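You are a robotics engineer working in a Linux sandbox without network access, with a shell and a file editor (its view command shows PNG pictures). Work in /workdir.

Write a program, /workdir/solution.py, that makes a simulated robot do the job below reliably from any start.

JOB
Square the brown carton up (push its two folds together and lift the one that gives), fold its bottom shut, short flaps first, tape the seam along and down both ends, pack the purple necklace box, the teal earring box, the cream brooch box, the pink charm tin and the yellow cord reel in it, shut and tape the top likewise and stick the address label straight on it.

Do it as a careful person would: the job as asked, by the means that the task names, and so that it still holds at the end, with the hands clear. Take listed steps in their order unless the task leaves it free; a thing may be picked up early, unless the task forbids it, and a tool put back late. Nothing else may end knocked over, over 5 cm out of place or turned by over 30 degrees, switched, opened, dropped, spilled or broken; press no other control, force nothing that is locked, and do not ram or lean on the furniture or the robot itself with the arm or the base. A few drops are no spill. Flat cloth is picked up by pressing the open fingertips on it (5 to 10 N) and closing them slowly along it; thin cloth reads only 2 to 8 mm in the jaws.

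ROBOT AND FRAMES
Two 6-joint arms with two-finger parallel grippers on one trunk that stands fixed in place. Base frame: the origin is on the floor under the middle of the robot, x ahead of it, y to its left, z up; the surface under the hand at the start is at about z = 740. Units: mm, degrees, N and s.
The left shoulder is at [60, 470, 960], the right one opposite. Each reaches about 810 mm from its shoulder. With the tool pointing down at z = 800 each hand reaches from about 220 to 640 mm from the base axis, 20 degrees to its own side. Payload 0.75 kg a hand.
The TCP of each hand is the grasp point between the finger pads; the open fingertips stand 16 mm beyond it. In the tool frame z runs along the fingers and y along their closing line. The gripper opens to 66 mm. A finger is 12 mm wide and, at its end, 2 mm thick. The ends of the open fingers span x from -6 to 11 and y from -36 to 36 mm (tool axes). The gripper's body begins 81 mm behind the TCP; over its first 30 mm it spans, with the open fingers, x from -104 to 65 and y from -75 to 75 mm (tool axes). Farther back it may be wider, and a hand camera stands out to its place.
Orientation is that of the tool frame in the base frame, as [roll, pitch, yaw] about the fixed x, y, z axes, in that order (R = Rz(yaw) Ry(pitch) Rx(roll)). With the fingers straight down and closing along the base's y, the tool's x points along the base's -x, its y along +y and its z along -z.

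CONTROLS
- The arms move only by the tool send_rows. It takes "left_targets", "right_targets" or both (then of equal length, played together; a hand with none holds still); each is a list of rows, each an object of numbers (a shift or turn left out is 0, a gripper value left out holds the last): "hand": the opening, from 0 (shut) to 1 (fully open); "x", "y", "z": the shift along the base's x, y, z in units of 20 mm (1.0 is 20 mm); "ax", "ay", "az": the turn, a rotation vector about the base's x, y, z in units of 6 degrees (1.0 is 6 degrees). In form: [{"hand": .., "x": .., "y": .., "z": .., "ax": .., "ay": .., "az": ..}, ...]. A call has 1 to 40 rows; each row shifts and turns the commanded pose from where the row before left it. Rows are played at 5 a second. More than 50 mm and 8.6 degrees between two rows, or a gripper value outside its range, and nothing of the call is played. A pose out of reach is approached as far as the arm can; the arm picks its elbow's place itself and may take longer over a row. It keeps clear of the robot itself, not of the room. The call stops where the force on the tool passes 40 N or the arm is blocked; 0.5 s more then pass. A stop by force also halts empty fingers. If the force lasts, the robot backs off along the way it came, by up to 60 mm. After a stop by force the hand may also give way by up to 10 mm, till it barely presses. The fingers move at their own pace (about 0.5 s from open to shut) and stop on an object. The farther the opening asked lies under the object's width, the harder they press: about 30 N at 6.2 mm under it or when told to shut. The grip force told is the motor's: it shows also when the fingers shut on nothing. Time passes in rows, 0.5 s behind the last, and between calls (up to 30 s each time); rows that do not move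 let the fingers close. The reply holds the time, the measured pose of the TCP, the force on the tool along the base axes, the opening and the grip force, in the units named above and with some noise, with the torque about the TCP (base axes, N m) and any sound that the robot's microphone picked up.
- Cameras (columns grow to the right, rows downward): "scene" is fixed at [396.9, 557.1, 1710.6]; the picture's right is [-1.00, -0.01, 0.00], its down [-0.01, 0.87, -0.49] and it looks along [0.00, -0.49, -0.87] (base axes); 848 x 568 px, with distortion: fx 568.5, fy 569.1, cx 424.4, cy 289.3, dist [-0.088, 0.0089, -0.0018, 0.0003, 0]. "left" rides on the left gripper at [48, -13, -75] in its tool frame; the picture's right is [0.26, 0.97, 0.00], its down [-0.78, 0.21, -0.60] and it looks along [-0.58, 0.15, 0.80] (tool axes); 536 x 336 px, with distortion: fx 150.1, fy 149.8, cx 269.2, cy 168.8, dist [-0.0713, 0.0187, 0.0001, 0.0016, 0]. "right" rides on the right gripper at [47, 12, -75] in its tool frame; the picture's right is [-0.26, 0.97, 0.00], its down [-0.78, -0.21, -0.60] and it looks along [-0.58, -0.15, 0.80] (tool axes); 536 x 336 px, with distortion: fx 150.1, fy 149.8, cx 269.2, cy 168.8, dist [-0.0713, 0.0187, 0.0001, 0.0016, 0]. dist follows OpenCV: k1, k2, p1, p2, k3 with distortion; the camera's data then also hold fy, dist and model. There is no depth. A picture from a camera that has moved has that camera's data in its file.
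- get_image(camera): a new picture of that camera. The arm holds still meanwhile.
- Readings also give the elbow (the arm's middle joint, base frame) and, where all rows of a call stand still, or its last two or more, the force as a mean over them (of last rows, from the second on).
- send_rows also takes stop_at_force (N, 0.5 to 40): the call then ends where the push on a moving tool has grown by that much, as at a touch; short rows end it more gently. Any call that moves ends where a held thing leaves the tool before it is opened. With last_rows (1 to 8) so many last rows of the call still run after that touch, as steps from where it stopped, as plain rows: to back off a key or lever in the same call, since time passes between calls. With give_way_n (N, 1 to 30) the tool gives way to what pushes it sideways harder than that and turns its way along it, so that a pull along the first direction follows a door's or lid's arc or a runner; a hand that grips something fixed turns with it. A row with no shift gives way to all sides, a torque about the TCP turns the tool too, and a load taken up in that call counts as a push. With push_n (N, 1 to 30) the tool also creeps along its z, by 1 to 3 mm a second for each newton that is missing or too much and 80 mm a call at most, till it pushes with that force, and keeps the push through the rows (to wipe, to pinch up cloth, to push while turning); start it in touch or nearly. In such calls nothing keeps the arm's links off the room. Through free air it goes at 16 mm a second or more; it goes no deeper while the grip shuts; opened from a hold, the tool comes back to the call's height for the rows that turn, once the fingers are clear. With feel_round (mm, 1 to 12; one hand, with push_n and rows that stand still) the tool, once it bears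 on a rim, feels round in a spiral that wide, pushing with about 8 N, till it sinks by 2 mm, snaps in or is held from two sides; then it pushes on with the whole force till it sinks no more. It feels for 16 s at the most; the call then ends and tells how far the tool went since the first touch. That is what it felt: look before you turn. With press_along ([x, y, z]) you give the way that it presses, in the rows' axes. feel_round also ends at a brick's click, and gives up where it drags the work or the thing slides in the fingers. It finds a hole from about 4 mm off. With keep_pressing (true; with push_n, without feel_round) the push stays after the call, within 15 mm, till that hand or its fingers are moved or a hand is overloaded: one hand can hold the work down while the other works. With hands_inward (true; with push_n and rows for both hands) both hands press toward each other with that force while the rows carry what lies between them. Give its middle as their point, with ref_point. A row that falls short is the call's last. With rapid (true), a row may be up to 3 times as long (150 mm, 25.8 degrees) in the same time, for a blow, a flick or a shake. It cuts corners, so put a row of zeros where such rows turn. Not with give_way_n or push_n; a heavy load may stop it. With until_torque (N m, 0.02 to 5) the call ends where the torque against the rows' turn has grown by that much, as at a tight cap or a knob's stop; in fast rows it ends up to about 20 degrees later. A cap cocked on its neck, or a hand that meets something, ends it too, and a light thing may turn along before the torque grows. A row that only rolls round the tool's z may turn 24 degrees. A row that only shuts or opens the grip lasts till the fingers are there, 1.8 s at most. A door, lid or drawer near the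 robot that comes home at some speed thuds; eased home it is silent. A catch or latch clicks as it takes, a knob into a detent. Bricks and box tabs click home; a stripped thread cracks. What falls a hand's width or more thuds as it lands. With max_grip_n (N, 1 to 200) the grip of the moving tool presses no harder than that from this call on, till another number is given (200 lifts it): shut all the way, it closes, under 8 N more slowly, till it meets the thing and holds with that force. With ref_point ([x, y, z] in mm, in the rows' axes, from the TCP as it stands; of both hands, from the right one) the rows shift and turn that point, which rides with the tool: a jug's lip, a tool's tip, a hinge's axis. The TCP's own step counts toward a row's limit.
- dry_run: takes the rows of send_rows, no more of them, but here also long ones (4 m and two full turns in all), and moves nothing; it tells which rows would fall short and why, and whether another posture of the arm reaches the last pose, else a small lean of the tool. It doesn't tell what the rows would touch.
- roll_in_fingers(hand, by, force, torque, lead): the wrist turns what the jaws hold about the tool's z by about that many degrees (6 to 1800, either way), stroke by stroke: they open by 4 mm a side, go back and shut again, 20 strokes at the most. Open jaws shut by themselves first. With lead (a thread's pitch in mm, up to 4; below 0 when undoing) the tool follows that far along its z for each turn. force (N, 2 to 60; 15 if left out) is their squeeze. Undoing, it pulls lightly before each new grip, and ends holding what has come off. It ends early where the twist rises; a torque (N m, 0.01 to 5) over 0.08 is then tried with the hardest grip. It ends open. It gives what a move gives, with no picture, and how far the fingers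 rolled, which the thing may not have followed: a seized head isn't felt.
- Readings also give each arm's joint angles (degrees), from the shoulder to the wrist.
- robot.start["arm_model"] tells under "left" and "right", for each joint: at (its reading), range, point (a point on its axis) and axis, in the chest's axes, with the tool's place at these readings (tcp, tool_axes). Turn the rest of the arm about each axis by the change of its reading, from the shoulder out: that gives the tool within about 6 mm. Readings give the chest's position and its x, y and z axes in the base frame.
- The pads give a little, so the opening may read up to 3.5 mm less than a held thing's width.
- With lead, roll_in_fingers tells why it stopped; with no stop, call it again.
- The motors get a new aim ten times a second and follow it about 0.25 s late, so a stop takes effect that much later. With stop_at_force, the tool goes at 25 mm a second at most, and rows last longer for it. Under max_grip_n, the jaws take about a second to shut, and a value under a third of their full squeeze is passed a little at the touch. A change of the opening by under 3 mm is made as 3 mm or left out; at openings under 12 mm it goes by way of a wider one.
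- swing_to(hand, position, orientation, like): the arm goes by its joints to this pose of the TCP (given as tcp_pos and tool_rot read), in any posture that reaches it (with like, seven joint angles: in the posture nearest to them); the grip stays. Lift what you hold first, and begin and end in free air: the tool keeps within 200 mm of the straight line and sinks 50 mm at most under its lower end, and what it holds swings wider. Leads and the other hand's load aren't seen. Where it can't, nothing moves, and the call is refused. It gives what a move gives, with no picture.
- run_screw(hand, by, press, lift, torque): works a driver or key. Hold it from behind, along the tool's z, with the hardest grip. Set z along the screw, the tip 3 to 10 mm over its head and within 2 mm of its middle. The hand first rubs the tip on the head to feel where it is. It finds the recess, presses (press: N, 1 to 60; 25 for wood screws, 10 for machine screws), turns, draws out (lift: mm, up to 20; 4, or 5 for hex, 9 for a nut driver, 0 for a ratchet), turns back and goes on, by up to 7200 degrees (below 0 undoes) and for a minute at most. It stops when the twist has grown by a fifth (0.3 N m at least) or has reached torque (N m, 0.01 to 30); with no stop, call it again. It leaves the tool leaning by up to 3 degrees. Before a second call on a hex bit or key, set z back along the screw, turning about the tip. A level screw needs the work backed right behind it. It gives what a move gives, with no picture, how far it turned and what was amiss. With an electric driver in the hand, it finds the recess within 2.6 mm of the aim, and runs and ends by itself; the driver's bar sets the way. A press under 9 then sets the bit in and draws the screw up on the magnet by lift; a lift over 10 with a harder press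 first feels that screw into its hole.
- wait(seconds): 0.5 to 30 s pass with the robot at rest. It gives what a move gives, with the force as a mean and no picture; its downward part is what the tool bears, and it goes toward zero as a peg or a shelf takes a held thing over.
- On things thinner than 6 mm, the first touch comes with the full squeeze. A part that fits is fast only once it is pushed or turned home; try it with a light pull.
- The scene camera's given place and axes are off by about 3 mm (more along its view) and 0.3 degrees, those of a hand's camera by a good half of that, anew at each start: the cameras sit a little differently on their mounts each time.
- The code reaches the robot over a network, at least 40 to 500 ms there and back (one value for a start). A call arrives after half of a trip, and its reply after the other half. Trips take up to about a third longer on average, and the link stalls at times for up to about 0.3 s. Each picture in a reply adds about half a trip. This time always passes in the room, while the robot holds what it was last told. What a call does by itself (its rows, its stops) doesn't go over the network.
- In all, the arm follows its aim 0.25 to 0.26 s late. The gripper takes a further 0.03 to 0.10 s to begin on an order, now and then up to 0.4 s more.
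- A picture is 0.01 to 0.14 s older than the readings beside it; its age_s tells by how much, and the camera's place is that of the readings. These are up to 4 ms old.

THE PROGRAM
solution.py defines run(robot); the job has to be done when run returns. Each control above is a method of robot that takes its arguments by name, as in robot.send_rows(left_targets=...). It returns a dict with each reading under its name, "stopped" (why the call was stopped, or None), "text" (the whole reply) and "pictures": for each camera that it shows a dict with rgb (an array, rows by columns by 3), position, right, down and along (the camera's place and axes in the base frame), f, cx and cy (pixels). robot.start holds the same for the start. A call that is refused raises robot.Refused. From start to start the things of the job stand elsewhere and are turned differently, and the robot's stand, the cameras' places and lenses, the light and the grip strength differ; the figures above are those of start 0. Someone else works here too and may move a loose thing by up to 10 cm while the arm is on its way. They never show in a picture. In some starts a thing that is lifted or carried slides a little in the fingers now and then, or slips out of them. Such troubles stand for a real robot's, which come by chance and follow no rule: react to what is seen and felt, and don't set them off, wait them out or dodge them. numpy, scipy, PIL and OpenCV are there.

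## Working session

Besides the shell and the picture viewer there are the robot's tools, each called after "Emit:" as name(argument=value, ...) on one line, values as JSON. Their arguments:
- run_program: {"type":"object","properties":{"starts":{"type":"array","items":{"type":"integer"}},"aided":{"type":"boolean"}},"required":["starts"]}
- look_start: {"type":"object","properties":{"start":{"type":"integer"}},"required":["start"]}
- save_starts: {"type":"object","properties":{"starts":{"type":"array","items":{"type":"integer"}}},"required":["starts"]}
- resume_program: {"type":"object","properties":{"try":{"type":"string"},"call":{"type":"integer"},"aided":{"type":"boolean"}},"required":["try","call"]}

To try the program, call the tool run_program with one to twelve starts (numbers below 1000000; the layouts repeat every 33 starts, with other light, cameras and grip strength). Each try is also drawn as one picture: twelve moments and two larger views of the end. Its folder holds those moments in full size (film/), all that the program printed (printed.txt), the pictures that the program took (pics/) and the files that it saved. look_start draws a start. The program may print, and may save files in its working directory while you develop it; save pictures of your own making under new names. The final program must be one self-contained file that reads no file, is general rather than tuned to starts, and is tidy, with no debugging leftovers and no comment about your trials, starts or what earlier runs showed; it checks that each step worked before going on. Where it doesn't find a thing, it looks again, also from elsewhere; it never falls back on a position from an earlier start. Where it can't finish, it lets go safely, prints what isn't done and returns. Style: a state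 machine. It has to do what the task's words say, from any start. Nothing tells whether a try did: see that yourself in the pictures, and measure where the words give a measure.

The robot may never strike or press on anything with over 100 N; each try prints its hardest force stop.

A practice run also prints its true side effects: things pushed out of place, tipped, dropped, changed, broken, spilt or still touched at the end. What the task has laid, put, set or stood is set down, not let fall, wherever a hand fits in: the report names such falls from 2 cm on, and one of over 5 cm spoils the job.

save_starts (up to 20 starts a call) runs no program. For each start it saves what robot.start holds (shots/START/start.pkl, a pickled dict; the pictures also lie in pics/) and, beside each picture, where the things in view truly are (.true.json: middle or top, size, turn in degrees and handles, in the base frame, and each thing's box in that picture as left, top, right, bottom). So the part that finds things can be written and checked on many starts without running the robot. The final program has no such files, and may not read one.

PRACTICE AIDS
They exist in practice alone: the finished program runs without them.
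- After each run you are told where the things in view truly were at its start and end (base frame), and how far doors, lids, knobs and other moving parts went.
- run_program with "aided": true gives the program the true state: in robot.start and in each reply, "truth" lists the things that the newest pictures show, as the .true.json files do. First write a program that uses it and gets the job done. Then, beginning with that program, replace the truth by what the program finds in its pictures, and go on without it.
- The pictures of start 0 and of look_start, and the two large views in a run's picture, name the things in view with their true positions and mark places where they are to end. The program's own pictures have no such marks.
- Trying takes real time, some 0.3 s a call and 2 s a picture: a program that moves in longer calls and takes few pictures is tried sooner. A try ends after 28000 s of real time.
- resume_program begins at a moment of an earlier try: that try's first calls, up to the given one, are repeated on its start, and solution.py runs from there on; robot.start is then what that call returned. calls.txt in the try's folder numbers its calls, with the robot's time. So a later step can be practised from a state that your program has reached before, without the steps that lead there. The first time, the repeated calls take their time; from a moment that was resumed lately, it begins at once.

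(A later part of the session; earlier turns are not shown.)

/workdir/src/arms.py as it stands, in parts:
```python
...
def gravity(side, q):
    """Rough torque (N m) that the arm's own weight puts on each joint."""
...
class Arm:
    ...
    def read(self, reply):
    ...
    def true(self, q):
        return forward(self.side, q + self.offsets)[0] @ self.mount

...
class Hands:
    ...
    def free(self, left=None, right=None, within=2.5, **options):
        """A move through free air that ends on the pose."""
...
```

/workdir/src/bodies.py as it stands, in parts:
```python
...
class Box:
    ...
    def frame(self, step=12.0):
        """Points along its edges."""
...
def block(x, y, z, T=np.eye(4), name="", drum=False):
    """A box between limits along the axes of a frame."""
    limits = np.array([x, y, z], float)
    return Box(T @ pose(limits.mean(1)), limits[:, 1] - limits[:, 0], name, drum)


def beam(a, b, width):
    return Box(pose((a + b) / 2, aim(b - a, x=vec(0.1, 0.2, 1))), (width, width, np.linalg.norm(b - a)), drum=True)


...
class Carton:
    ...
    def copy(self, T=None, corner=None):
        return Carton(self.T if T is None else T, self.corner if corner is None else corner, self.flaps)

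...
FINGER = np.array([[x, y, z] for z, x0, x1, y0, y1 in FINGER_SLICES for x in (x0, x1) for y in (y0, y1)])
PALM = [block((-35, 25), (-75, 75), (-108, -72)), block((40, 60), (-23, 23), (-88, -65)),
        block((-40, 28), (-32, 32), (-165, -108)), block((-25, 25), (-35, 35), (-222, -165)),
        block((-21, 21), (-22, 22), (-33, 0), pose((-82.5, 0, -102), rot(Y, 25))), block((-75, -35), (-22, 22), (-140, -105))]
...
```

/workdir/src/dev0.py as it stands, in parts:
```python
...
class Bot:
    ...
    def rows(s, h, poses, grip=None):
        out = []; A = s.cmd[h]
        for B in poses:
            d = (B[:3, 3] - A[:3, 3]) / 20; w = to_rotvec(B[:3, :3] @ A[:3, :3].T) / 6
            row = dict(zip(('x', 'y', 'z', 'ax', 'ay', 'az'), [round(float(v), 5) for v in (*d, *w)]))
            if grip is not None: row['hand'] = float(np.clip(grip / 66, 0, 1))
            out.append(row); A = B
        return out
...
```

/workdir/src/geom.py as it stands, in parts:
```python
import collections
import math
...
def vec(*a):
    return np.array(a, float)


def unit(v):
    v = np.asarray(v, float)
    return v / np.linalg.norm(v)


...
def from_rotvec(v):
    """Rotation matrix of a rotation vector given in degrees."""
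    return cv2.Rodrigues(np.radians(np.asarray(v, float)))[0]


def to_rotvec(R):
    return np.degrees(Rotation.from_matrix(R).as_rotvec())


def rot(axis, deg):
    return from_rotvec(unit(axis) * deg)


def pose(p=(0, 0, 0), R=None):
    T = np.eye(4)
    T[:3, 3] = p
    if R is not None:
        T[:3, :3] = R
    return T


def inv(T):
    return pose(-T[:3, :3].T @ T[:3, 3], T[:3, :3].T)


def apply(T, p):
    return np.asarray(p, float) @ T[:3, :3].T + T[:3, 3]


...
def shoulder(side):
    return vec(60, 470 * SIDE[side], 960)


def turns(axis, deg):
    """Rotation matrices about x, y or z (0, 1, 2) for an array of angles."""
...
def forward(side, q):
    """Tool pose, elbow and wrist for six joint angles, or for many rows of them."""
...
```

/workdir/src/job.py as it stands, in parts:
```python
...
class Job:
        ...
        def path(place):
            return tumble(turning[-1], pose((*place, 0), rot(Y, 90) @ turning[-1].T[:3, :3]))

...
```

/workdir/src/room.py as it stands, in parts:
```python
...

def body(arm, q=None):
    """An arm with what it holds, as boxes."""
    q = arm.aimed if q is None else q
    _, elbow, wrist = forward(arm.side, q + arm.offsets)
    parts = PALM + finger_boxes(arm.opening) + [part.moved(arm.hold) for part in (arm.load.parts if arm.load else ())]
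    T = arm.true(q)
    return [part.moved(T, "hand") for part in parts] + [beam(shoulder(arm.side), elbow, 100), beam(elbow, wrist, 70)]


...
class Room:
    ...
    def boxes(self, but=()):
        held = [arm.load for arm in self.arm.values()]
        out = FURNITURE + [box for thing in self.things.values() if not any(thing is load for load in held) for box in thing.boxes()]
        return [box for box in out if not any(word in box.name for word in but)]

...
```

View /workdir/v/m.png

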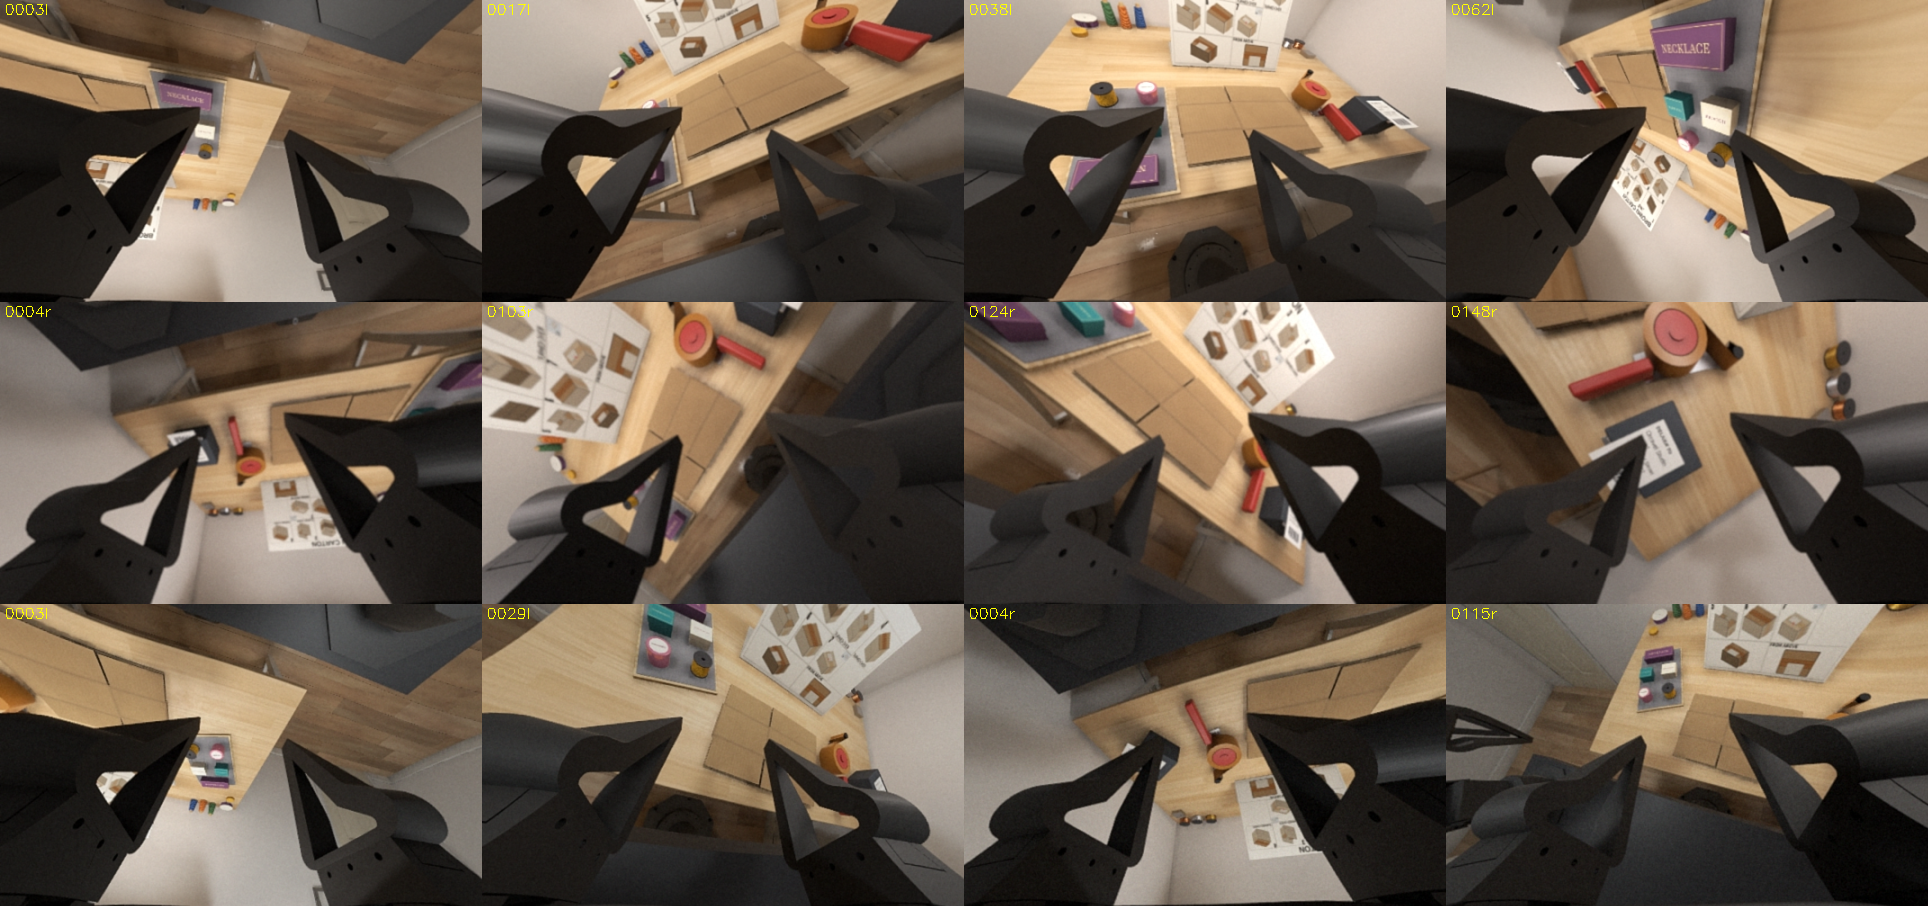

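```bash
cd /workdir/src; cat > sight.py <<'E'
from ways import *
from scipy.optimize import least_squares

# ---------------------------------------------------------------- pictures


def nudge(v):
    """The small motion given by three shifts and three turns."""
    return pose(v[:3], from_rotvec(v[3:]))


def own_fingers(opening):
    """Clouds of points that fill the fingers with their holders, as the hand's own camera sees them."""
    holder = block((-27, 27), (8, 42), (-72, -44)).frame(100)
    return [(P + [0, opening / 2, 0]) * [1, s, 1] for s in (1, -1) for P in (FINGER, holder)] + [PALM[0].frame(100)]


class View:
    """One picture with its lens, its place and the pixels that the robot hides."""

    def __init__(self, camera, picture, arms):
        self.camera = camera
        self.rgb = np.asarray(picture["rgb"], np.float32)
        self.f, self.c = vec(picture["f"], picture.get("fy", picture["f"])), vec(picture["cx"], picture["cy"])
        self.dist = np.array(picture.get("dist", np.zeros(5)), float)
        u, _, vt = np.linalg.svd(np.column_stack([picture["right"], picture["down"], picture["along"]]))
        self.T = self.told = pose(picture["position"], u @ vt)
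        self.log = cv2.GaussianBlur(np.log(self.rgb + 12), (0, 0), 0.7)
        self.free = np.ones(self.rgb.shape[:2], np.uint8)
        if camera in SIDE:
            arm = arms[camera]
            self.q, self.seat = arm.q.copy(), inv(forward(camera, arm.q)[0]) @ self.told
            self.hide([apply(arm.raw, P) for P in own_fingers(arm.jaws)], 6)
            self.T = arm.true(arm.q) @ self.seat
        self.hide([box.frame(200) for side, arm in arms.items() if side != camera for box in body(arm, arm.q, False)], 8)

    def project(self, P, T=None):
        Q = apply(inv(self.T if T is None else T), P)
        z = np.maximum(Q[..., 2], np.hypot(Q[..., 0], Q[..., 1]) / 4 + 1e-6)
        x, y = Q[..., 0] / z, Q[..., 1] / z
        k1, k2, p1, p2, k3 = self.dist
        r = np.minimum(x * x + y * y, 5.0)
        g = 1 + r * (k1 + r * (k2 + r * k3))
        return np.stack([x * g + 2 * p1 * x * y + p2 * (r + 2 * x * x), y * g + p1 * (r + 2 * y * y) + 2 * p2 * x * y], -1) * self.f + self.c

    def hide(self, clouds, margin):
        for P in clouds:
            if (apply(inv(self.T), P)[:, 2] > 0).any():
                hull = cv2.convexHull(np.round(self.project(P)).astype(np.int32))
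                cv2.fillConvexPoly(self.free, hull, 0)
                cv2.polylines(self.free, [hull], True, 0, 2 * margin)

    def sample(self, image, uv, smooth=cv2.INTER_LINEAR):
        flat = np.asarray(uv, np.float32).reshape(-1, uv.shape[-2], 2)
        return cv2.remap(image, flat, None, smooth).reshape(uv.shape[:-1] + image.shape[2:])

    def sees(self, uv):
        return (self.sample(self.free, uv, cv2.INTER_NEAREST) > 0) & (np.abs(uv - vec(*self.free.shape[::-1]) / 2) < vec(*self.free.shape[::-1]) / 2 - 3).all(-1)
E
python3 - <<'E'
s=open('/workdir/src/room.py').read()
s=s.replace('''def body(arm, q=None):
    """An arm with what it holds, as boxes."""''','''def body(arm, q=None, loaded=True):
    """An arm with what it holds, as boxes."""''').replace("for part in (arm.load.parts if arm.load else ())]\n    T = arm.true(q)","for part in (arm.load.parts if arm.load and loaded else ())]\n    T = arm.true(q)")
s=s.replace("+ [beam(shoulder(arm.side), elbow, 100), beam(elbow, wrist, 70)]","+ [beam(shoulder(arm.side), elbow, 100), beam(elbow, wrist, 70)]")
open('/workdir/src/room.py','w').write(s)
E
cat > ../exp/vt.py <<'E'
import sys,glob; sys.path[:0]=['/workdir/src','/workdir/exp']
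from dev import *
from sight import *
import __main__
def load(f):
    d=pickle.load(open(f,'rb')); cam={'s':'scene','l':'left','r':'right'}[os.path.basename(f)[4]]
    v=View(cam,d['pic'],d['arm']); v.name=os.path.basename(f)[:-4]; v.d=d; v.truth={t['name']:t for t in d['truth'] or []}
    return v
def views(run,pat='0*'): return [load(f) for f in sorted(glob.glob(f'/workdir/runs/{run}/{pat}.pkl'))]
def sheet(ims,cols=4,scale=1,name='m'):
    ims=[cv2.resize(np.clip(i,0,255).astype(np.uint8),None,fx=scale,fy=scale,interpolation=cv2.INTER_CUBIC if scale>=1 else cv2.INTER_AREA) for i in ims]
    h=max(i.shape[0] for i in ims); w=max(i.shape[1] for i in ims); W=np.zeros((-(-len(ims)//cols)*h,cols*w,3),np.uint8)
    for k,i in enumerate(ims): W[k//cols*h:k//cols*h+i.shape[0],k%cols*w:k%cols*w+i.shape[1]]=i if i.ndim==3 else i[...,None]
    cv2.imwrite(f'/workdir/v/{name}.png',W[...,::-1])
def masked(v):
    im=v.rgb.copy(); im[v.free==0]=im[v.free==0]*0.8+[0,50,0]; return im
E
cd ../exp; python3 - <<'E'
from vt import *
V=views('087_start4'); W=views('086_start0')
print([v.name for v in W])
sheet([masked(v) for v in [V[1],V[5],V[40],V[2]]+W[1:2]+W[3:4]+W[7:8]]+[masked(V[0])[::2,::2]],4,0.9)
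E
```

```text
['0451s', '0452r', '0454s', '0455r', '0457s', '0458r', '0461s', '0462l', '0467s', '0468l', '0469s']
```

View /workdir/v/m.png

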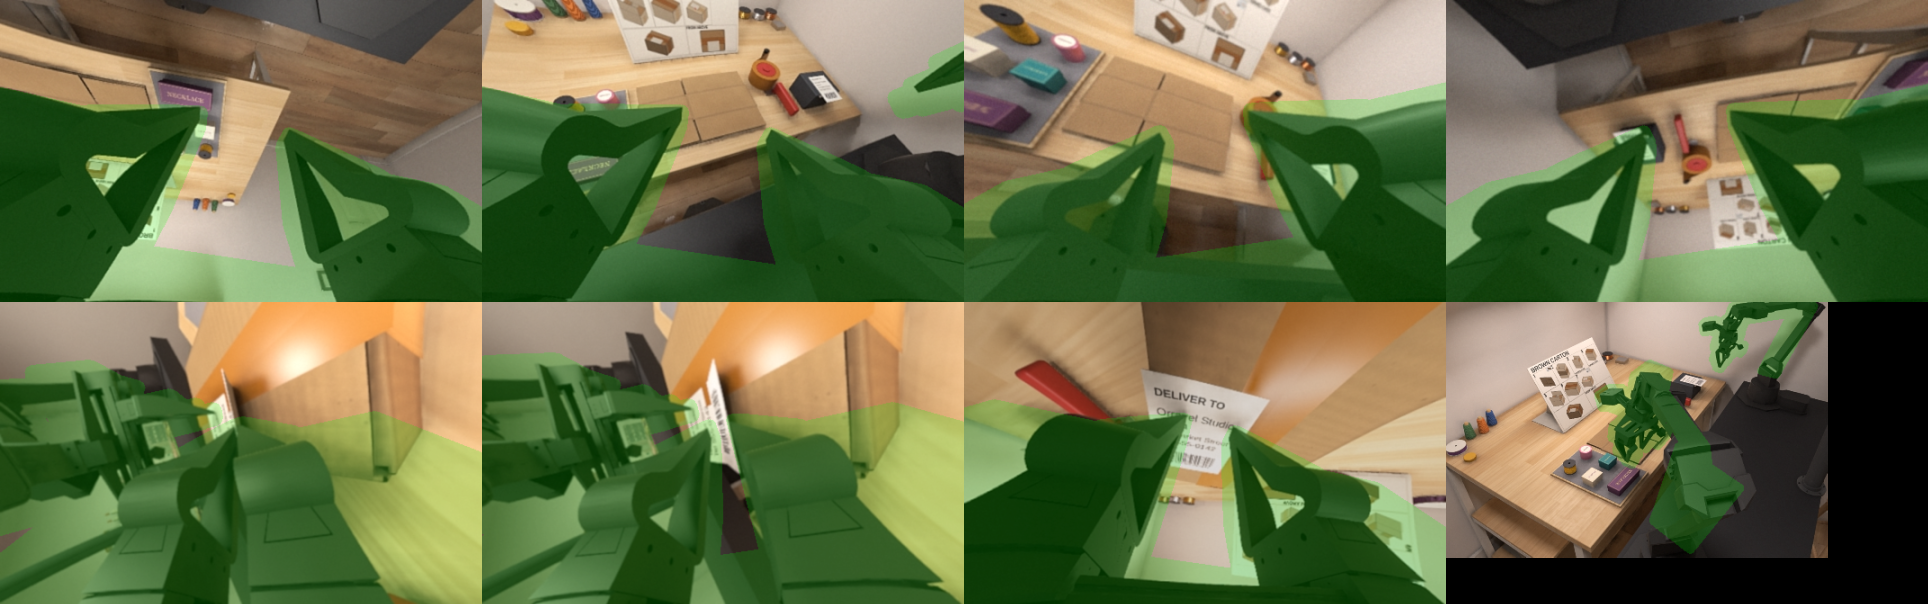

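```bash
cd /workdir/src; cat >> sight.py <<'E'

    def rectified(self, plane, cell):
        """The picture as it would lie on a flat box, and where it shows that box sharply enough."""
        size = np.ceil(2 * plane.half[:2] / cell).astype(int)
        P = apply(plane.T, np.dstack([*np.meshgrid(*map(np.arange, size)), np.zeros(size[::-1])]) * cell - plane.half * [1, 1, 0])
        uv = self.project(P)
        coarse = np.minimum(*(np.linalg.norm(np.gradient(uv, axis=axis), axis=-1) for axis in (0, 1))) < cell / 7
        return self.sample(self.log, uv), self.sees(uv) & ~coarse


# ---------------------------------------------------------------- calibration

TABLE_TOP = block((200, 900), (-680, 560), (755, 755))
POSTER = block((0, 360), (-320, 260), (0, 0), pose((690, 0, TABLE), rot(Y, -65)))


def peak(scores):
    """The place of the highest score, to a fraction of a cell; None if it is on the rim or has a rival."""
    _, top, _, (u, v) = cv2.minMaxLoc(scores)
    if top < 0.75 or not (0 < u < scores.shape[1] - 1 and 0 < v < scores.shape[0] - 1):
        return None
    if cv2.circle(scores.copy(), (u, v), 4, -1, -1).max() > top - 0.05:
        return None
    near = scores[v - 1:v + 2, u - 1:u + 2].astype(float)
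    slope = vec(near[1, 2] - near[1, 0], near[2, 1] - near[0, 1]) / 2
    twist = (near[0, 0] + near[2, 2] - near[0, 2] - near[2, 0]) / 4
    bend = np.array([[near[1, 0] + near[1, 2] - 2 * top, twist], [twist, near[0, 1] + near[2, 1] - 2 * top]])
    return vec(u, v) - np.clip(np.linalg.solve(bend - 1e-6 * np.eye(2), slope), -1, 1)


def matches(views, plane, cell, half, reach):
    """Spots that two pictures both show near a plane: the two pictures, the way to the spot in each, and the plane."""
    rim = half + reach
    maps = []
    for view in views:
        image, seen = view.rectified(plane, cell)
        whole = cv2.erode(seen.astype(np.uint8), np.ones((2 * half + 1,) * 2, np.uint8), borderValue=0)
        spots = cv2.goodFeaturesToTrack(image.mean(2), 40, 0.01, half, mask=whole, blockSize=half | 1) if whole.any() else None
        maps.append((np.pad(image, ((rim, rim), (rim, rim), (0, 0))), whole, [] if spots is None else spots[:, 0].astype(int)))
    out = []
    for a, b in itertools.permutations(range(len(views)), 2):
        (image, _, spots), (second, whole, _) = maps[a], maps[b]
        for u, v in spots:
            if whole[v, u]:
                patch = image[v + reach:v + reach + 2 * half + 1, u + reach:u + reach + 2 * half + 1]
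                found = peak(cv2.matchTemplate(second[v:v + 2 * rim + 1, u:u + 2 * rim + 1], patch, cv2.TM_CCOEFF_NORMED))
                if found is not None:
                    P = [apply(plane.T, np.r_[vec(u, v) + shift, 0] * cell - plane.half * [1, 1, 0]) for shift in (0, found - reach)]
                    out.append((a, b, unit(apply(inv(views[a].T), P[0])), unit(apply(inv(views[b].T), P[1])), plane.T))
    return out


def mismatch(places, a, b, way_a, way_b, planes, relief):
    """By how many mm two cameras disagree on each spot, which may stand off its plane by about relief."""
    hits, slopes = [], []
    for T, way in ((places[a], way_a), (places[b], way_b)):
        origin = np.einsum("nij,ni->nj", planes[:, :3, :3], T[:, :3, 3] - planes[:, :3, 3])
        way = np.einsum("nij,nik,nk->nj", planes[:, :3, :3], T[:, :3, :3], way)
        slopes.append(way[:, :2] / way[:, 2:])
        hits.append(origin[:, :2] - origin[:, 2:] * slopes[-1])
    apart, drift = hits[0] - hits[1], (slopes[0] - slopes[1]) * relief
    height = -(apart * drift).sum(1) / (1 + (drift * drift).sum(1))
    return np.column_stack([apart + height[:, None] * drift, height])
E
sed -i 's/^import collections$/import collections\nimport itertools/' geom.py
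cat > ../exp/g2.py <<'E'
from vt import *
PRIOR=np.r_[np.tile(np.r_[vec(1.5,1.5,1.5,3.5,3.5,3.5),[1.5]*3,[.17]*3],2),[3,3,5],[.3]*3]
def places(V,x):
    out=[]
    for v in V:
        if v.camera=='scene': out.append(v.told@nudge(x[24:30]))
        else:
            k=12*(v.camera=='right'); out.append(forward(v.camera,v.q+x[k:k+6])[0]@v.seat@nudge(x[k+6:k+12]))
    return np.array(out)
def solve(fun,x,prior,noise,its=8):
    for it in range(its):
        r=fun(x); J=np.stack([(fun(x+d)-r)/1e-3 for d in np.diag(prior)*1e-3],-1)
        w=1/(noise**2+(r*r).sum(1)); w=w*w*noise**2
        A=np.einsum('n,nij,nik->jk',w,J,J,optimize=True)+np.eye(len(x)); g=np.einsum('n,nij,ni->j',w,J,r)+x/prior
        x=x-prior*np.linalg.solve(A,g)
    return x
def calibrate(V,verbose=True,planes=(TABLE_TOP,POSTER)):
    x=np.zeros(30)
    for cell,half,reach,relief,noise in ((5,11,16,1,25),(4,10,8,3,8),(2.5,9,6,15,3),(2,8,6,40,1.5)):
        t=time.time(); M=[m for p in planes[:1+(cell<3)] for m in matches(V,p,cell,half,reach)]; t1=time.time()
        M=[np.array(c) for c in zip(*M)]
        x=solve(lambda x:mismatch(places(V,x),*M,relief),x,PRIOR,noise)
        for v,T in zip(V,places(V,x)): v.T=T
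        r=np.linalg.norm(mismatch(places(V,x),*M,relief),axis=1)
        if verbose: print(len(r),(M[4][:,2,2]<.9).sum(),'med %.2f'%np.median(r),'L',fm(x[:6],'%.2f'),'|',fm(x[6:12],'%.1f'),'R',fm(x[12:18],'%.2f'),'|',fm(x[18:24],'%.1f'),'S',fm(x[24:],'%.1f'),'%.1f+%.1fs'%(t1-t,time.time()-t1))
    return x,M
if __name__=='__main__':
  for run in sys.argv[1:]:
    V=views(run)[:-1]; x,M=calibrate(V); pickle.dump((x,M),open(f'/workdir/exp/{run}.pkl','wb'))
E
cd ../exp; python3 g2.py 087_start0 087_start4 087_start13
```

```text
6688 0 med 5.96 L -0.58,-0.22,0.28,2.04,-0.68,2.62 | 0.9,3.4,-0.4,-0.2,0.0,0.0 R -0.65,-0.27,0.20,3.21,-1.34,1.85 | 1.2,0.3,-0.6,-0.1,0.1,0.1 S 0.5,-0.3,1.5,0.1,0.1,-0.1 15.7+2.3s
13450 0 med 3.49 L -0.81,-0.20,0.29,2.02,-0.66,2.72 | 0.6,4.3,-1.5,-0.2,0.0,0.0 R -0.78,-0.16,0.07,3.21,-1.37,1.83 | 2.4,-0.6,-0.5,-0.2,0.1,0.0 S -0.1,1.2,1.5,0.1,0.1,-0.3 19.6+4.2s
26484 12072 med 1.48 L -0.88,0.03,0.23,2.00,-0.71,2.79 | 0.8,4.0,-2.1,-0.2,0.0,-0.0 R -0.81,-0.03,0.06,3.21,-1.48,1.79 | 2.9,-2.1,-0.3,-0.4,0.1,0.0 S -2.7,3.2,1.4,0.2,0.2,-0.6 40.8+7.3s
27182 14269 med 0.95 L -0.94,0.08,0.25,2.00,-0.78,2.75 | 0.7,3.8,-1.8,-0.2,0.1,-0.0 R -0.89,0.13,-0.00,3.22,-1.51,1.77 | 2.6,-2.1,-0.6,-0.4,0.1,0.1 S -2.1,3.7,-0.1,0.1,0.1,-0.6 48.4+7.7s
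6617 0 med 6.38 L 0.28,0.02,0.24,-1.63,0.22,-2.65 | 1.0,1.8,2.0,-0.2,-0.0,-0.0 R 0.24,0.38,-0.54,0.03,0.70,-4.26 | 1.9,-0.7,1.3,-0.1,-0.0,-0.1 S 0.7,0.8,-0.0,-0.1,0.1,-0.2 14.6+2.4s
13265 0 med 3.57 L 0.25,0.10,0.12,-1.69,0.33,-2.75 | 0.2,2.9,1.8,-0.2,0.0,0.0 R 0.26,0.56,-0.88,0.04,0.81,-4.46 | 2.0,-1.0,0.7,-0.2,-0.0,-0.1 S 1.7,0.9,1.6,-0.1,0.1,-0.2 19.6+4.2s
22258 6929 med 2.15 L 0.42,-0.13,0.24,-1.69,0.40,-2.73 | -0.1,3.0,0.9,-0.2,0.0,0.0 R 0.41,0.41,-0.83,0.05,0.87,-4.50 | 2.2,-0.9,0.0,-0.2,-0.1,-0.1 S 1.0,3.5,2.7,0.1,0.2,-0.3 39.9+5.3s
21088 7882 med 1.16 L 0.38,-0.19,0.30,-1.70,0.33,-2.73 | -0.1,2.8,1.2,-0.2,0.1,0.0 R 0.35,0.48,-0.88,0.08,0.85,-4.53 | 2.2,-1.1,0.2,-0.2,-0.1,-0.1 S 2.1,4.4,0.6,0.1,0.1,-0.3 44.2+5.4s
7243 0 med 5.52 L 0.20,-0.20,0.66,0.83,-1.39,0.49 | 0.9,0.5,-0.6,0.0,0.0,-0.0 R -1.23,0.20,-0.34,2.89,2.66,-1.52 | 1.8,0.1,0.2,-0.1,0.1,0.1 S -0.5,0.0,0.9,-0.0,-0.1,0.0 15.5+2.3s
14513 0 med 3.92 L 0.21,0.01,0.45,0.78,-1.39,0.47 | 0.8,0.6,-1.6,-0.0,0.0,-0.0 R -1.35,0.39,-0.46,2.82,2.76,-1.64 | 1.7,0.2,0.8,-0.1,0.2,0.1 S -1.5,-1.0,3.0,-0.0,-0.0,0.2 20.5+4.1s
34502 18782 med 1.17 L 0.07,0.29,0.33,0.74,-1.51,0.48 | 1.8,0.4,-2.3,-0.1,-0.0,-0.1 R -1.50,0.49,-0.43,2.81,2.57,-1.66 | 3.2,-0.9,1.9,-0.1,0.0,0.1 S -4.5,-3.6,1.9,-0.2,-0.0,0.1 41.6+8.7s
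38446 24195 med 0.83 L 0.12,0.25,0.37,0.74,-1.53,0.47 | 2.1,0.6,-2.1,-0.0,-0.0,-0.2 R -1.47,0.49,-0.40,2.85,2.59,-1.70 | 3.5,-0.7,1.2,-0.1,-0.0,0.1 S -6.3,-2.9,2.5,-0.1,0.1,0.1 51.9+9.9s
```

```bash
cd /workdir/exp; cat > g3.py <<'E'
from g2 import *
import scipy.sparse as sp
def free(V,x,M,lens=False):
    base=places(V,x); n=len(V); y=np.zeros(n*6+8); prior=np.r_[np.tile([6,6,6,1,1,1.],n),np.tile([.01,.01,.01,.005],2)*(1 if lens else 1e-4)]
    a,b,wa,wb,pl=M; cam=np.array([('left','right','scene').index(v.camera) for v in V])
    def warp(w,c,L):
        L=np.vstack([L.reshape(2,4),np.zeros(4)])[c]; p=w[:,:2]/w[:,2:]; r=(p*p).sum(1,keepdims=True)
        return np.column_stack([p*(1+L[:,:1]+L[:,3:]*r)+L[:,1:3],np.ones(len(p))])
    def fun(y,da=np.zeros(6),db=np.zeros(6)):
        Y=y[:-8].reshape(n,6); P=np.array([T@nudge(d+da) for T,d in zip(base,Y)]+[T@nudge(d+db) for T,d in zip(base,Y)])
        return mismatch(P,a,b+n,warp(wa,cam[a],y[-8:]),warp(wb,cam[b],y[-8:]),pl,40)
    for it in range(10):
        r=fun(y); N=len(r); rows=[];cols=[];vals=[]
        w=np.sqrt(1.0**2)/(1.0+(r*r).sum(1))
        for k in range(6):
            for idx,d in ((a,fun(y,da=np.eye(6)[k]*1e-3)),(b,fun(y,db=np.eye(6)[k]*1e-3))):
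                rows.append(np.arange(N*3)); cols.append(np.repeat(idx*6+k,3)); vals.append(((d-r)/1e-3*w[:,None]).ravel())
        for k in range(8):
            d=np.zeros(len(y)); d[n*6+k]=1e-5; rows.append(np.arange(N*3)); cols.append(np.full(N*3,n*6+k)); vals.append(((fun(y+d)-r)/1e-5*w[:,None]).ravel())
        J=sp.csr_matrix((np.concatenate(vals),(np.concatenate(rows),np.concatenate(cols))),(N*3,len(y)))
        A=(J.T@J).toarray()/6+np.diag(prior**-2); y-=np.linalg.solve(A,J.T@(r*w[:,None]).ravel()/6+y/prior**2)
    print('med %.2f'%np.median(np.linalg.norm(fun(y),axis=1)),'lens',fm(y[-8:],'%.4f'))
    return np.array([T@nudge(d) for T,d in zip(base,y[:-8].reshape(n,6))]),y[:-8].reshape(n,6),np.bincount(np.r_[a,b],minlength=n)
if __name__=='__main__':
  for run in sys.argv[1:]:
    V=views(run)[:-1]; x,M=pickle.load(open(f'/workdir/exp/{run}.pkl','rb'))
    free(V,x,M,True)
    T,Y,c=free(V,x,M)
    for s in SIDE: k=[i for i,v in enumerate(V) if v.camera==s and c[i]>150]; print(s,len(k),'rms',fm(Y[k].std(0),'%.2f'))
    pickle.dump([dict(T=t,q=v.q,seat=v.seat,side=v.camera,n=k,drift=v.d['arm'][v.camera].drift,aimed=v.d['arm'][v.camera].aimed,raw=v.d['arm'][v.camera].raw,told=v.told) for v,t,k in zip(V,T,c) if v.camera in SIDE],open(f'{run}_free.pkl','wb'))
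E
python3 g3.py 087_start0 087_start4 087_start13
```

```text
med 0.75 lens 0.0014,0.0032,0.0025,0.0007,0.0018,0.0035,0.0029,-0.0002
med 0.77 lens -0.0000,0.0000,0.0000,0.0000,-0.0000,0.0000,0.0000,0.0000
left 29 rms 1.22,1.02,0.82,0.16,0.17,0.11
right 26 rms 1.38,1.18,1.46,0.20,0.27,0.15
med 0.74 lens -0.0056,0.0006,0.0013,-0.0021,-0.0029,0.0029,0.0011,-0.0005
med 0.75 lens -0.0000,0.0000,0.0000,-0.0000,-0.0000,0.0000,0.0000,0.0000
left 29 rms 3.99,3.50,2.19,0.33,0.43,0.21
right 27 rms 3.42,3.40,3.61,0.44,0.44,0.15
med 0.50 lens 0.0017,0.0033,0.0026,0.0006,-0.0013,0.0030,0.0028,-0.0005
med 0.50 lens -0.0000,0.0000,0.0000,0.0000,-0.0000,0.0000,0.0000,0.0000
left 29 rms 1.70,1.80,1.18,0.27,0.23,0.17
right 27 rms 2.69,2.79,2.21,0.21,0.34,0.16
```

```bash
cd /workdir/exp; sed -i 's/vec(picture\["cx"\], picture\["cy"\])$/vec(picture["cx"], picture["cy"]) - 0.5/' ../src/sight.py; cat > g4.py <<'E'
from g2 import *
def twist(A,B): return np.r_[B[:3,3]-A[:3,3],to_rotvec(B[:3,:3]@A[:3,:3].T)]
for run in ('087_start0','087_start4','087_start13'):
    D=pickle.load(open(f'{run}_free.pkl','rb'))
    for s in SIDE:
        d=[e for e in D if e['side']==s and e['n']>200]
        G=np.array([gravity(s,e['q']) for e in d]); S=np.array([e['drift'] for e in d]); Q=np.array([e['q'] for e in d]); Qc=np.radians(Q-Q.mean(0))
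        print(run,s,len(d))
        for name,F in dict(off=[],grav=[G],drift=[S],gain=[Qc],sgn=[np.tanh(G/0.1)],gain2=[Qc,Qc**2],gd=[G,S],gg=[G,Qc],all=[G,S,Qc]).items():
            def res(p):
                dq=p[:6]+sum((f*p[18+6*i:24+6*i] for i,f in enumerate(F)),np.zeros_like(Q))
                r=np.array([twist(nudge(p[12:18])@forward(s,e['q']+k)[0]@e['seat']@nudge(p[6:12]),e['T']) for e,k in zip(d,dq)])
                return np.r_[(r/[.7,.7,.7,.1,.1,.1]).ravel(),p[6:12]/[2,2,2,.3,.3,.3],p[12:18]/[3,3,3,.2,.2,.2],p[18:]/3]
            o=least_squares(res,np.full(18+6*len(F),1e-3),loss='soft_l1'); r=o.fun[:len(d)*6].reshape(-1,6)*[.7,.7,.7,.1,.1,.1]
            print('   %-6s'%name,'%.2f %.3f'%(np.sqrt((r[:,:3]**2).mean()),np.sqrt((r[:,3:]**2).mean())),' | '.join(fm(o.x[18+6*i:24+6*i],'%.2f') for i in range(len(F))))
E
python3 g4.py
```

```text
087_start0 left 29
   off    0.83 0.109 
   grav   0.82 0.101 0.00,0.01,-0.02,-0.21,-0.20,-0.73
   drift  0.83 0.105 -0.00,0.02,-0.01,0.02,0.00,0.01
   gain   0.78 0.099 -0.14,-0.12,-0.20,0.09,-0.03,0.03
   sgn    0.82 0.104 0.00,0.00,0.00,-0.06,-0.06,-0.09
   gain2  0.77 0.098 -0.15,-0.12,-0.16,0.10,0.00,0.04 | -0.02,-0.13,0.16,0.01,-0.39,-0.00
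   gd     0.82 0.098 0.00,-0.01,-0.00,-0.21,-0.24,-0.73 | -0.01,0.02,-0.01,0.00,-0.01,0.01
   gg     0.74 0.089 0.00,-0.06,-0.10,0.17,-0.18,-0.77 | -0.15,0.03,-0.38,0.21,-0.16,0.02
   all    0.75 0.084 -0.00,-0.05,-0.10,0.21,-0.17,-0.77 | -0.01,0.03,0.00,-0.00,-0.00,-0.03 | -0.13,-0.07,-0.36,0.22,-0.15,0.04
087_start0 right 25
   off    1.08 0.112 
   grav   1.09 0.109 0.00,0.01,-0.05,-0.03,0.14,0.16
   drift  1.08 0.110 -0.01,-0.00,-0.02,0.00,0.02,-0.02
   gain   1.07 0.109 -0.11,-0.13,-0.20,0.03,-0.14,0.01
   sgn    1.08 0.111 0.00,0.17,-0.00,0.00,0.02,0.01
   gain2  1.05 0.110 -0.12,-0.27,-0.25,0.02,-0.13,0.01 | -0.05,-0.31,0.18,0.01,0.24,0.00
   gd     1.10 0.107 -0.00,0.01,-0.05,-0.03,0.15,0.09 | -0.01,-0.01,-0.02,-0.00,0.02,-0.01
   gg     1.06 0.106 -0.00,0.05,-0.29,0.08,0.21,0.48 | -0.06,-0.64,-0.41,0.04,-0.16,0.02
   all    1.06 0.104 -0.00,0.06,-0.29,0.08,0.22,0.33 | 0.00,-0.01,-0.02,0.00,0.03,-0.03 | -0.06,-0.74,-0.42,0.03,-0.19,0.03
087_start4 left 29
   off    1.47 0.173 
   grav   1.44 0.172 -0.00,-0.00,-0.01,-0.15,-0.27,-0.65
   drift  1.46 0.170 -0.04,0.01,-0.01,-0.02,0.02,0.02
   gain   1.28 0.149 -0.45,-0.43,-0.39,0.16,0.11,0.04
   sgn    1.43 0.173 0.00,-0.00,0.00,-0.07,-0.10,-0.08
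   gain2  1.28 0.141 -0.49,-0.43,-0.44,0.18,0.16,0.05 | -0.14,0.08,-0.15,-0.06,-0.18,0.00
   gd     1.42 0.172 0.00,-0.01,-0.01,-0.21,-0.28,-0.86 | -0.05,-0.00,-0.02,-0.04,0.00,0.02
   gg     1.21 0.138 0.00,0.12,-0.29,0.49,-0.09,-0.21 | -0.43,-1.44,-0.67,0.36,-0.03,0.03
   all    1.22 0.134 0.00,0.12,-0.29,0.47,-0.08,-0.27 | -0.01,0.01,0.00,-0.04,0.02,-0.01 | -0.44,-1.46,-0.67,0.37,-0.04,0.03
087_start4 right 27
   off    1.58 0.166 
   grav   1.55 0.151 -0.00,0.04,0.06,-0.14,-0.48,-0.11
   drift  1.57 0.151 -0.08,0.05,-0.04,-0.03,-0.03,-0.01
   gain   1.28 0.156 -0.50,-0.42,-0.79,0.12,-0.36,0.02
   sgn    1.56 0.158 0.00,0.14,-0.00,-0.08,-0.15,-0.01
   gain2  1.30 0.138 -0.58,-0.54,-0.84,0.12,-0.28,0.03 | -0.22,-0.52,0.35,-0.07,0.63,0.04
   gd     1.52 0.145 -0.00,0.03,0.09,-0.12,-0.51,-0.16 | -0.07,0.02,-0.02,-0.03,-0.02,-0.02
   gg     1.25 0.140 -0.00,-0.05,-0.17,0.26,-0.43,0.54 | -0.51,-0.40,-1.00,0.29,-0.46,0.00
   all    1.26 0.136 0.00,-0.05,-0.15,0.20,-0.48,0.19 | -0.02,0.03,-0.03,-0.03,-0.00,-0.03 | -0.51,-0.47,-0.95,0.28,-0.45,-0.00
087_start13 left 28
   off    1.03 0.123 
   grav   0.99 0.124 -0.00,-0.01,-0.09,-0.19,0.04,0.16
   drift  1.04 0.119 0.02,-0.00,-0.01,-0.02,0.02,-0.01
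   gain   1.00 0.110 0.18,0.24,0.26,0.05,0.22,0.01
   sgn    1.03 0.122 0.00,0.00,-0.00,0.02,0.03,0.04
   gain2  0.98 0.106 0.18,0.23,0.27,0.09,0.27,0.04 | -0.00,-0.20,-0.12,0.00,-0.07,-0.04
   gd     1.00 0.120 -0.00,-0.01,-0.09,-0.19,0.08,0.13 | 0.02,0.00,-0.01,-0.02,0.03,-0.01
   gg     0.99 0.109 -0.00,0.00,-0.10,0.18,0.06,-0.10 | 0.19,0.11,0.16,0.12,0.19,0.01
   all    1.00 0.106 -0.00,-0.00,-0.10,0.23,0.10,-0.35 | -0.00,-0.01,-0.02,-0.03,0.02,-0.03 | 0.18,0.15,0.16,0.15,0.18,0.02
087_start13 right 27
   off    0.90 0.097 
   grav   0.91 0.095 0.00,-0.01,0.00,0.03,0.05,0.54
   drift  0.88 0.096 0.05,-0.00,-0.01,-0.01,0.01,-0.01
   gain   0.92 0.088 0.16,0.06,0.09,-0.04,0.04,-0.01
   sgn    0.90 0.096 0.00,-0.07,-0.00,0.01,0.01,0.07
   gain2  0.90 0.090 0.14,0.10,0.10,-0.03,0.05,-0.01 | -0.03,0.19,0.04,-0.01,0.14,-0.01
   gd     0.88 0.094 -0.00,-0.01,-0.01,0.02,0.11,0.52 | 0.04,0.00,-0.01,-0.01,0.01,0.01
   gg     0.91 0.088 -0.00,0.05,-0.07,0.03,0.13,0.48 | 0.16,-0.21,0.10,-0.04,0.06,0.00
   all    0.88 0.089 0.00,0.03,-0.06,0.07,0.15,0.53 | 0.03,0.00,-0.01,-0.01,0.02,0.01 | 0.11,-0.16,0.07,0.00,0.02,-0.00
```

```bash
cd /workdir/exp; cat > g5.py <<'E'
from g2 import *
def tri(T,M):
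    a,b,wa,wb,pl=M; o1,o2=T[a,:3,3],T[b,:3,3]; d1=np.einsum('nij,nj->ni',T[a,:3,:3],wa); d2=np.einsum('nij,nj->ni',T[b,:3,:3],wb)
    c=(d1*d2).sum(1); w=o2-o1; s=((w*d1).sum(1)-c*(w*d2).sum(1))/(1-c*c+1e-9); return o1+s[:,None]*d1,c
for run in sys.argv[1:]:
    V=views(run)[:-1]; x,M=pickle.load(open(f'/workdir/exp/{run}.pkl','rb'))
    for v,T in zip(V,places(V,x)): v.T=T
    M=[np.array(c) for c in zip(*[m for p in (TABLE_TOP,POSTER) for m in matches(V,p,2,8,6)])]
    for relief,noise in ((15,1.5),(40,1.5),(40,.8),(150,.8)):
        x=solve(lambda x:mismatch(places(V,x),*M,relief),x,PRIOR,noise,12); r=np.linalg.norm(mismatch(places(V,x),*M,relief),axis=1)
        P,c=tri(places(V,x),M); t=V[0].truth; tr={k:v for w in V for k,v in w.truth.items()}
        def top(name,rad): k=(np.linalg.norm(P[:,:2]-tr[name]['centre'][:2],axis=1)<rad)&(c<.9)&(r<1.5); return '%.1f(%d)'%(np.median(P[k,2]),k.sum())
        print(relief,noise,'L',fm(x[:6],'%.2f'),'|',fm(x[6:12],'%.1f'),'R',fm(x[12:18],'%.2f'),'|',fm(x[18:24],'%.1f'),'S',fm(x[24:],'%.1f'),'neck779',top('purple necklace box',25),'lab815',top('address label',30),'cart753',top('brown carton',90))
    pickle.dump((x,M),open(f'/workdir/exp/{run}.pkl','wb'))
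E
python3 g5.py 087_start0 087_start4 087_start13 2>&1 | grep -v -i 'warn\|return\|ret '
```

```text
15 1.5 L -0.91,0.06,0.25,2.00,-0.75,2.72 | 0.1,3.4,-1.5,-0.1,-0.0,-0.1 R -0.86,0.09,0.00,3.24,-1.50,1.76 | 1.6,-2.4,-0.4,-0.2,0.1,0.1 S -1.1,3.3,0.3,0.2,0.0,-0.6 neck779 758.5(4) lab815 760.8(3) cart753 751.1(889)
40 1.5 L -0.95,0.09,0.24,2.00,-0.77,2.71 | -0.0,3.3,-1.3,-0.1,-0.0,-0.1 R -0.90,0.12,0.01,3.23,-1.53,1.77 | 1.7,-2.5,-0.1,-0.2,0.1,0.0 S -2.2,3.4,0.1,0.2,0.0,-0.6 neck779 777.4(26) lab815 761.4(4) cart753 750.4(890)
40 0.8 L -0.93,0.10,0.24,2.00,-0.78,2.70 | -0.0,3.3,-1.2,-0.1,0.0,-0.1 R -0.89,0.16,-0.02,3.24,-1.51,1.78 | 1.6,-2.5,-0.4,-0.2,0.1,0.0 S -1.9,4.8,0.1,0.3,0.0,-0.6 neck779 777.3(26) lab815 759.9(3) cart753 750.4(879)
150 0.8 L -0.95,0.13,0.24,2.00,-0.80,2.67 | -0.1,3.3,-1.1,-0.1,0.0,-0.1 R -0.92,0.18,-0.03,3.24,-1.53,1.80 | 1.6,-2.5,-0.2,-0.2,0.1,0.0 S -1.8,4.6,0.1,0.2,0.0,-0.6 neck779 777.2(26) lab815 759.4(3) cart753 749.9(877)
15 1.5 L 0.47,-0.25,0.32,-1.68,0.34,-2.73 | -0.8,2.4,1.8,-0.1,-0.0,0.0 R 0.39,0.47,-0.87,0.08,0.92,-4.49 | 1.0,-1.1,0.5,-0.1,-0.1,-0.1 S 3.5,3.8,1.5,0.2,0.1,-0.2 neck779 749.3(7) lab815 nan(0) cart753 754.7(872)
40 1.5 L 0.37,-0.21,0.33,-1.70,0.32,-2.79 | -0.6,2.5,1.6,-0.1,-0.0,-0.0 R 0.36,0.46,-0.87,0.08,0.85,-4.50 | 1.2,-1.6,0.7,-0.1,-0.1,-0.1 S 2.6,4.2,0.1,0.2,0.1,-0.4 neck779 779.5(21) lab815 nan(0) cart753 754.0(866)
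40 0.8 L 0.39,-0.22,0.34,-1.69,0.31,-2.79 | -0.7,2.4,1.9,-0.1,-0.0,-0.0 R 0.36,0.49,-0.88,0.09,0.86,-4.49 | 1.1,-1.4,0.7,-0.1,-0.1,-0.1 S 2.6,3.8,0.2,0.2,0.1,-0.3 neck779 779.4(21) lab815 nan(0) cart753 754.0(867)
150 0.8 L 0.31,-0.15,0.34,-1.70,0.28,-2.85 | -0.6,2.5,1.8,-0.1,0.0,-0.0 R 0.33,0.56,-0.92,0.09,0.82,-4.48 | 1.2,-1.9,0.8,-0.1,-0.1,-0.1 S 3.7,4.2,1.1,0.2,-0.0,-0.4 neck779 779.1(21) lab815 nan(0) cart753 753.1(853)
15 1.5 L 0.01,0.29,0.39,0.75,-1.56,0.40 | 0.9,-0.1,-1.4,0.1,-0.1,-0.2 R -1.52,0.55,-0.45,2.86,2.53,-1.72 | 2.4,-1.8,2.0,-0.0,-0.0,0.1 S -5.8,-2.7,2.8,-0.1,-0.0,0.0 neck779 nan(0) lab815 nan(0) cart753 749.3(754)
40 1.5 L 0.12,0.25,0.40,0.75,-1.53,0.40 | 0.8,0.0,-1.7,0.1,-0.0,-0.2 R -1.47,0.50,-0.40,2.87,2.58,-1.67 | 2.2,-1.3,1.6,-0.0,-0.0,0.1 S -7.5,-3.8,3.2,-0.1,0.1,0.1 neck779 nan(0) lab815 nan(0) cart753 750.1(782)
40 0.8 L 0.08,0.29,0.42,0.75,-1.58,0.38 | 0.7,-0.2,-1.2,0.1,-0.0,-0.2 R -1.48,0.63,-0.46,2.89,2.56,-1.68 | 2.3,-1.5,1.6,-0.1,-0.0,0.1 S -6.7,-2.6,3.9,-0.1,0.1,0.0 neck779 nan(0) lab815 nan(0) cart753 749.3(709)
150 0.8 L 0.13,0.28,0.43,0.75,-1.57,0.37 | 0.6,-0.2,-1.3,0.1,-0.0,-0.2 R -1.45,0.63,-0.45,2.90,2.58,-1.65 | 2.2,-1.1,1.4,-0.0,-0.0,0.1 S -7.0,-2.4,4.7,-0.1,0.1,0.1 neck779 nan(0) lab815 nan(0) cart753 749.5(708)
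```

```bash
cd /workdir/exp; cat > g6.py <<'E'
from g2 import *
ims=[]
for run in ('087_start0','087_start4','087_start13'):
    V=views(run)[:-1]; x,M=pickle.load(open(f'/workdir/exp/{run}.pkl','rb'))
    for s in SIDE:
        W=[v for v in V if v.camera==s]; im=np.percentile([v.rgb for v in W],75,axis=0); v=W[0]; k=12*(s=='right'); j=v.d['arm'][s].jaws
        S=8; big=cv2.resize(im,None,fx=S,fy=S,interpolation=cv2.INTER_CUBIC)
        for T,col in ((v.seat,(255,0,0)),(v.seat@nudge(x[k+6:k+12]),(0,255,0))):
            for sg in (1,-1):
                uv=v.project(np.array([[xx,sg*(j/2+yy),16] for xx in (-4,9) for yy in (0,2)]),T)
                for p in uv: cv2.circle(big,tuple(((p+.5)*S).astype(int)),3,col,-1)
        for sg in (1,-1):
            c=((v.project(vec(3,sg*j/2,16)[None],v.seat)[0]+.5)*S).astype(int); ims.append(big[c[1]-130:c[1]+130,c[0]-130:c[0]+130])
sheet(ims,4,1.3)
E
python3 g6.py
```

```text
(no output)
```

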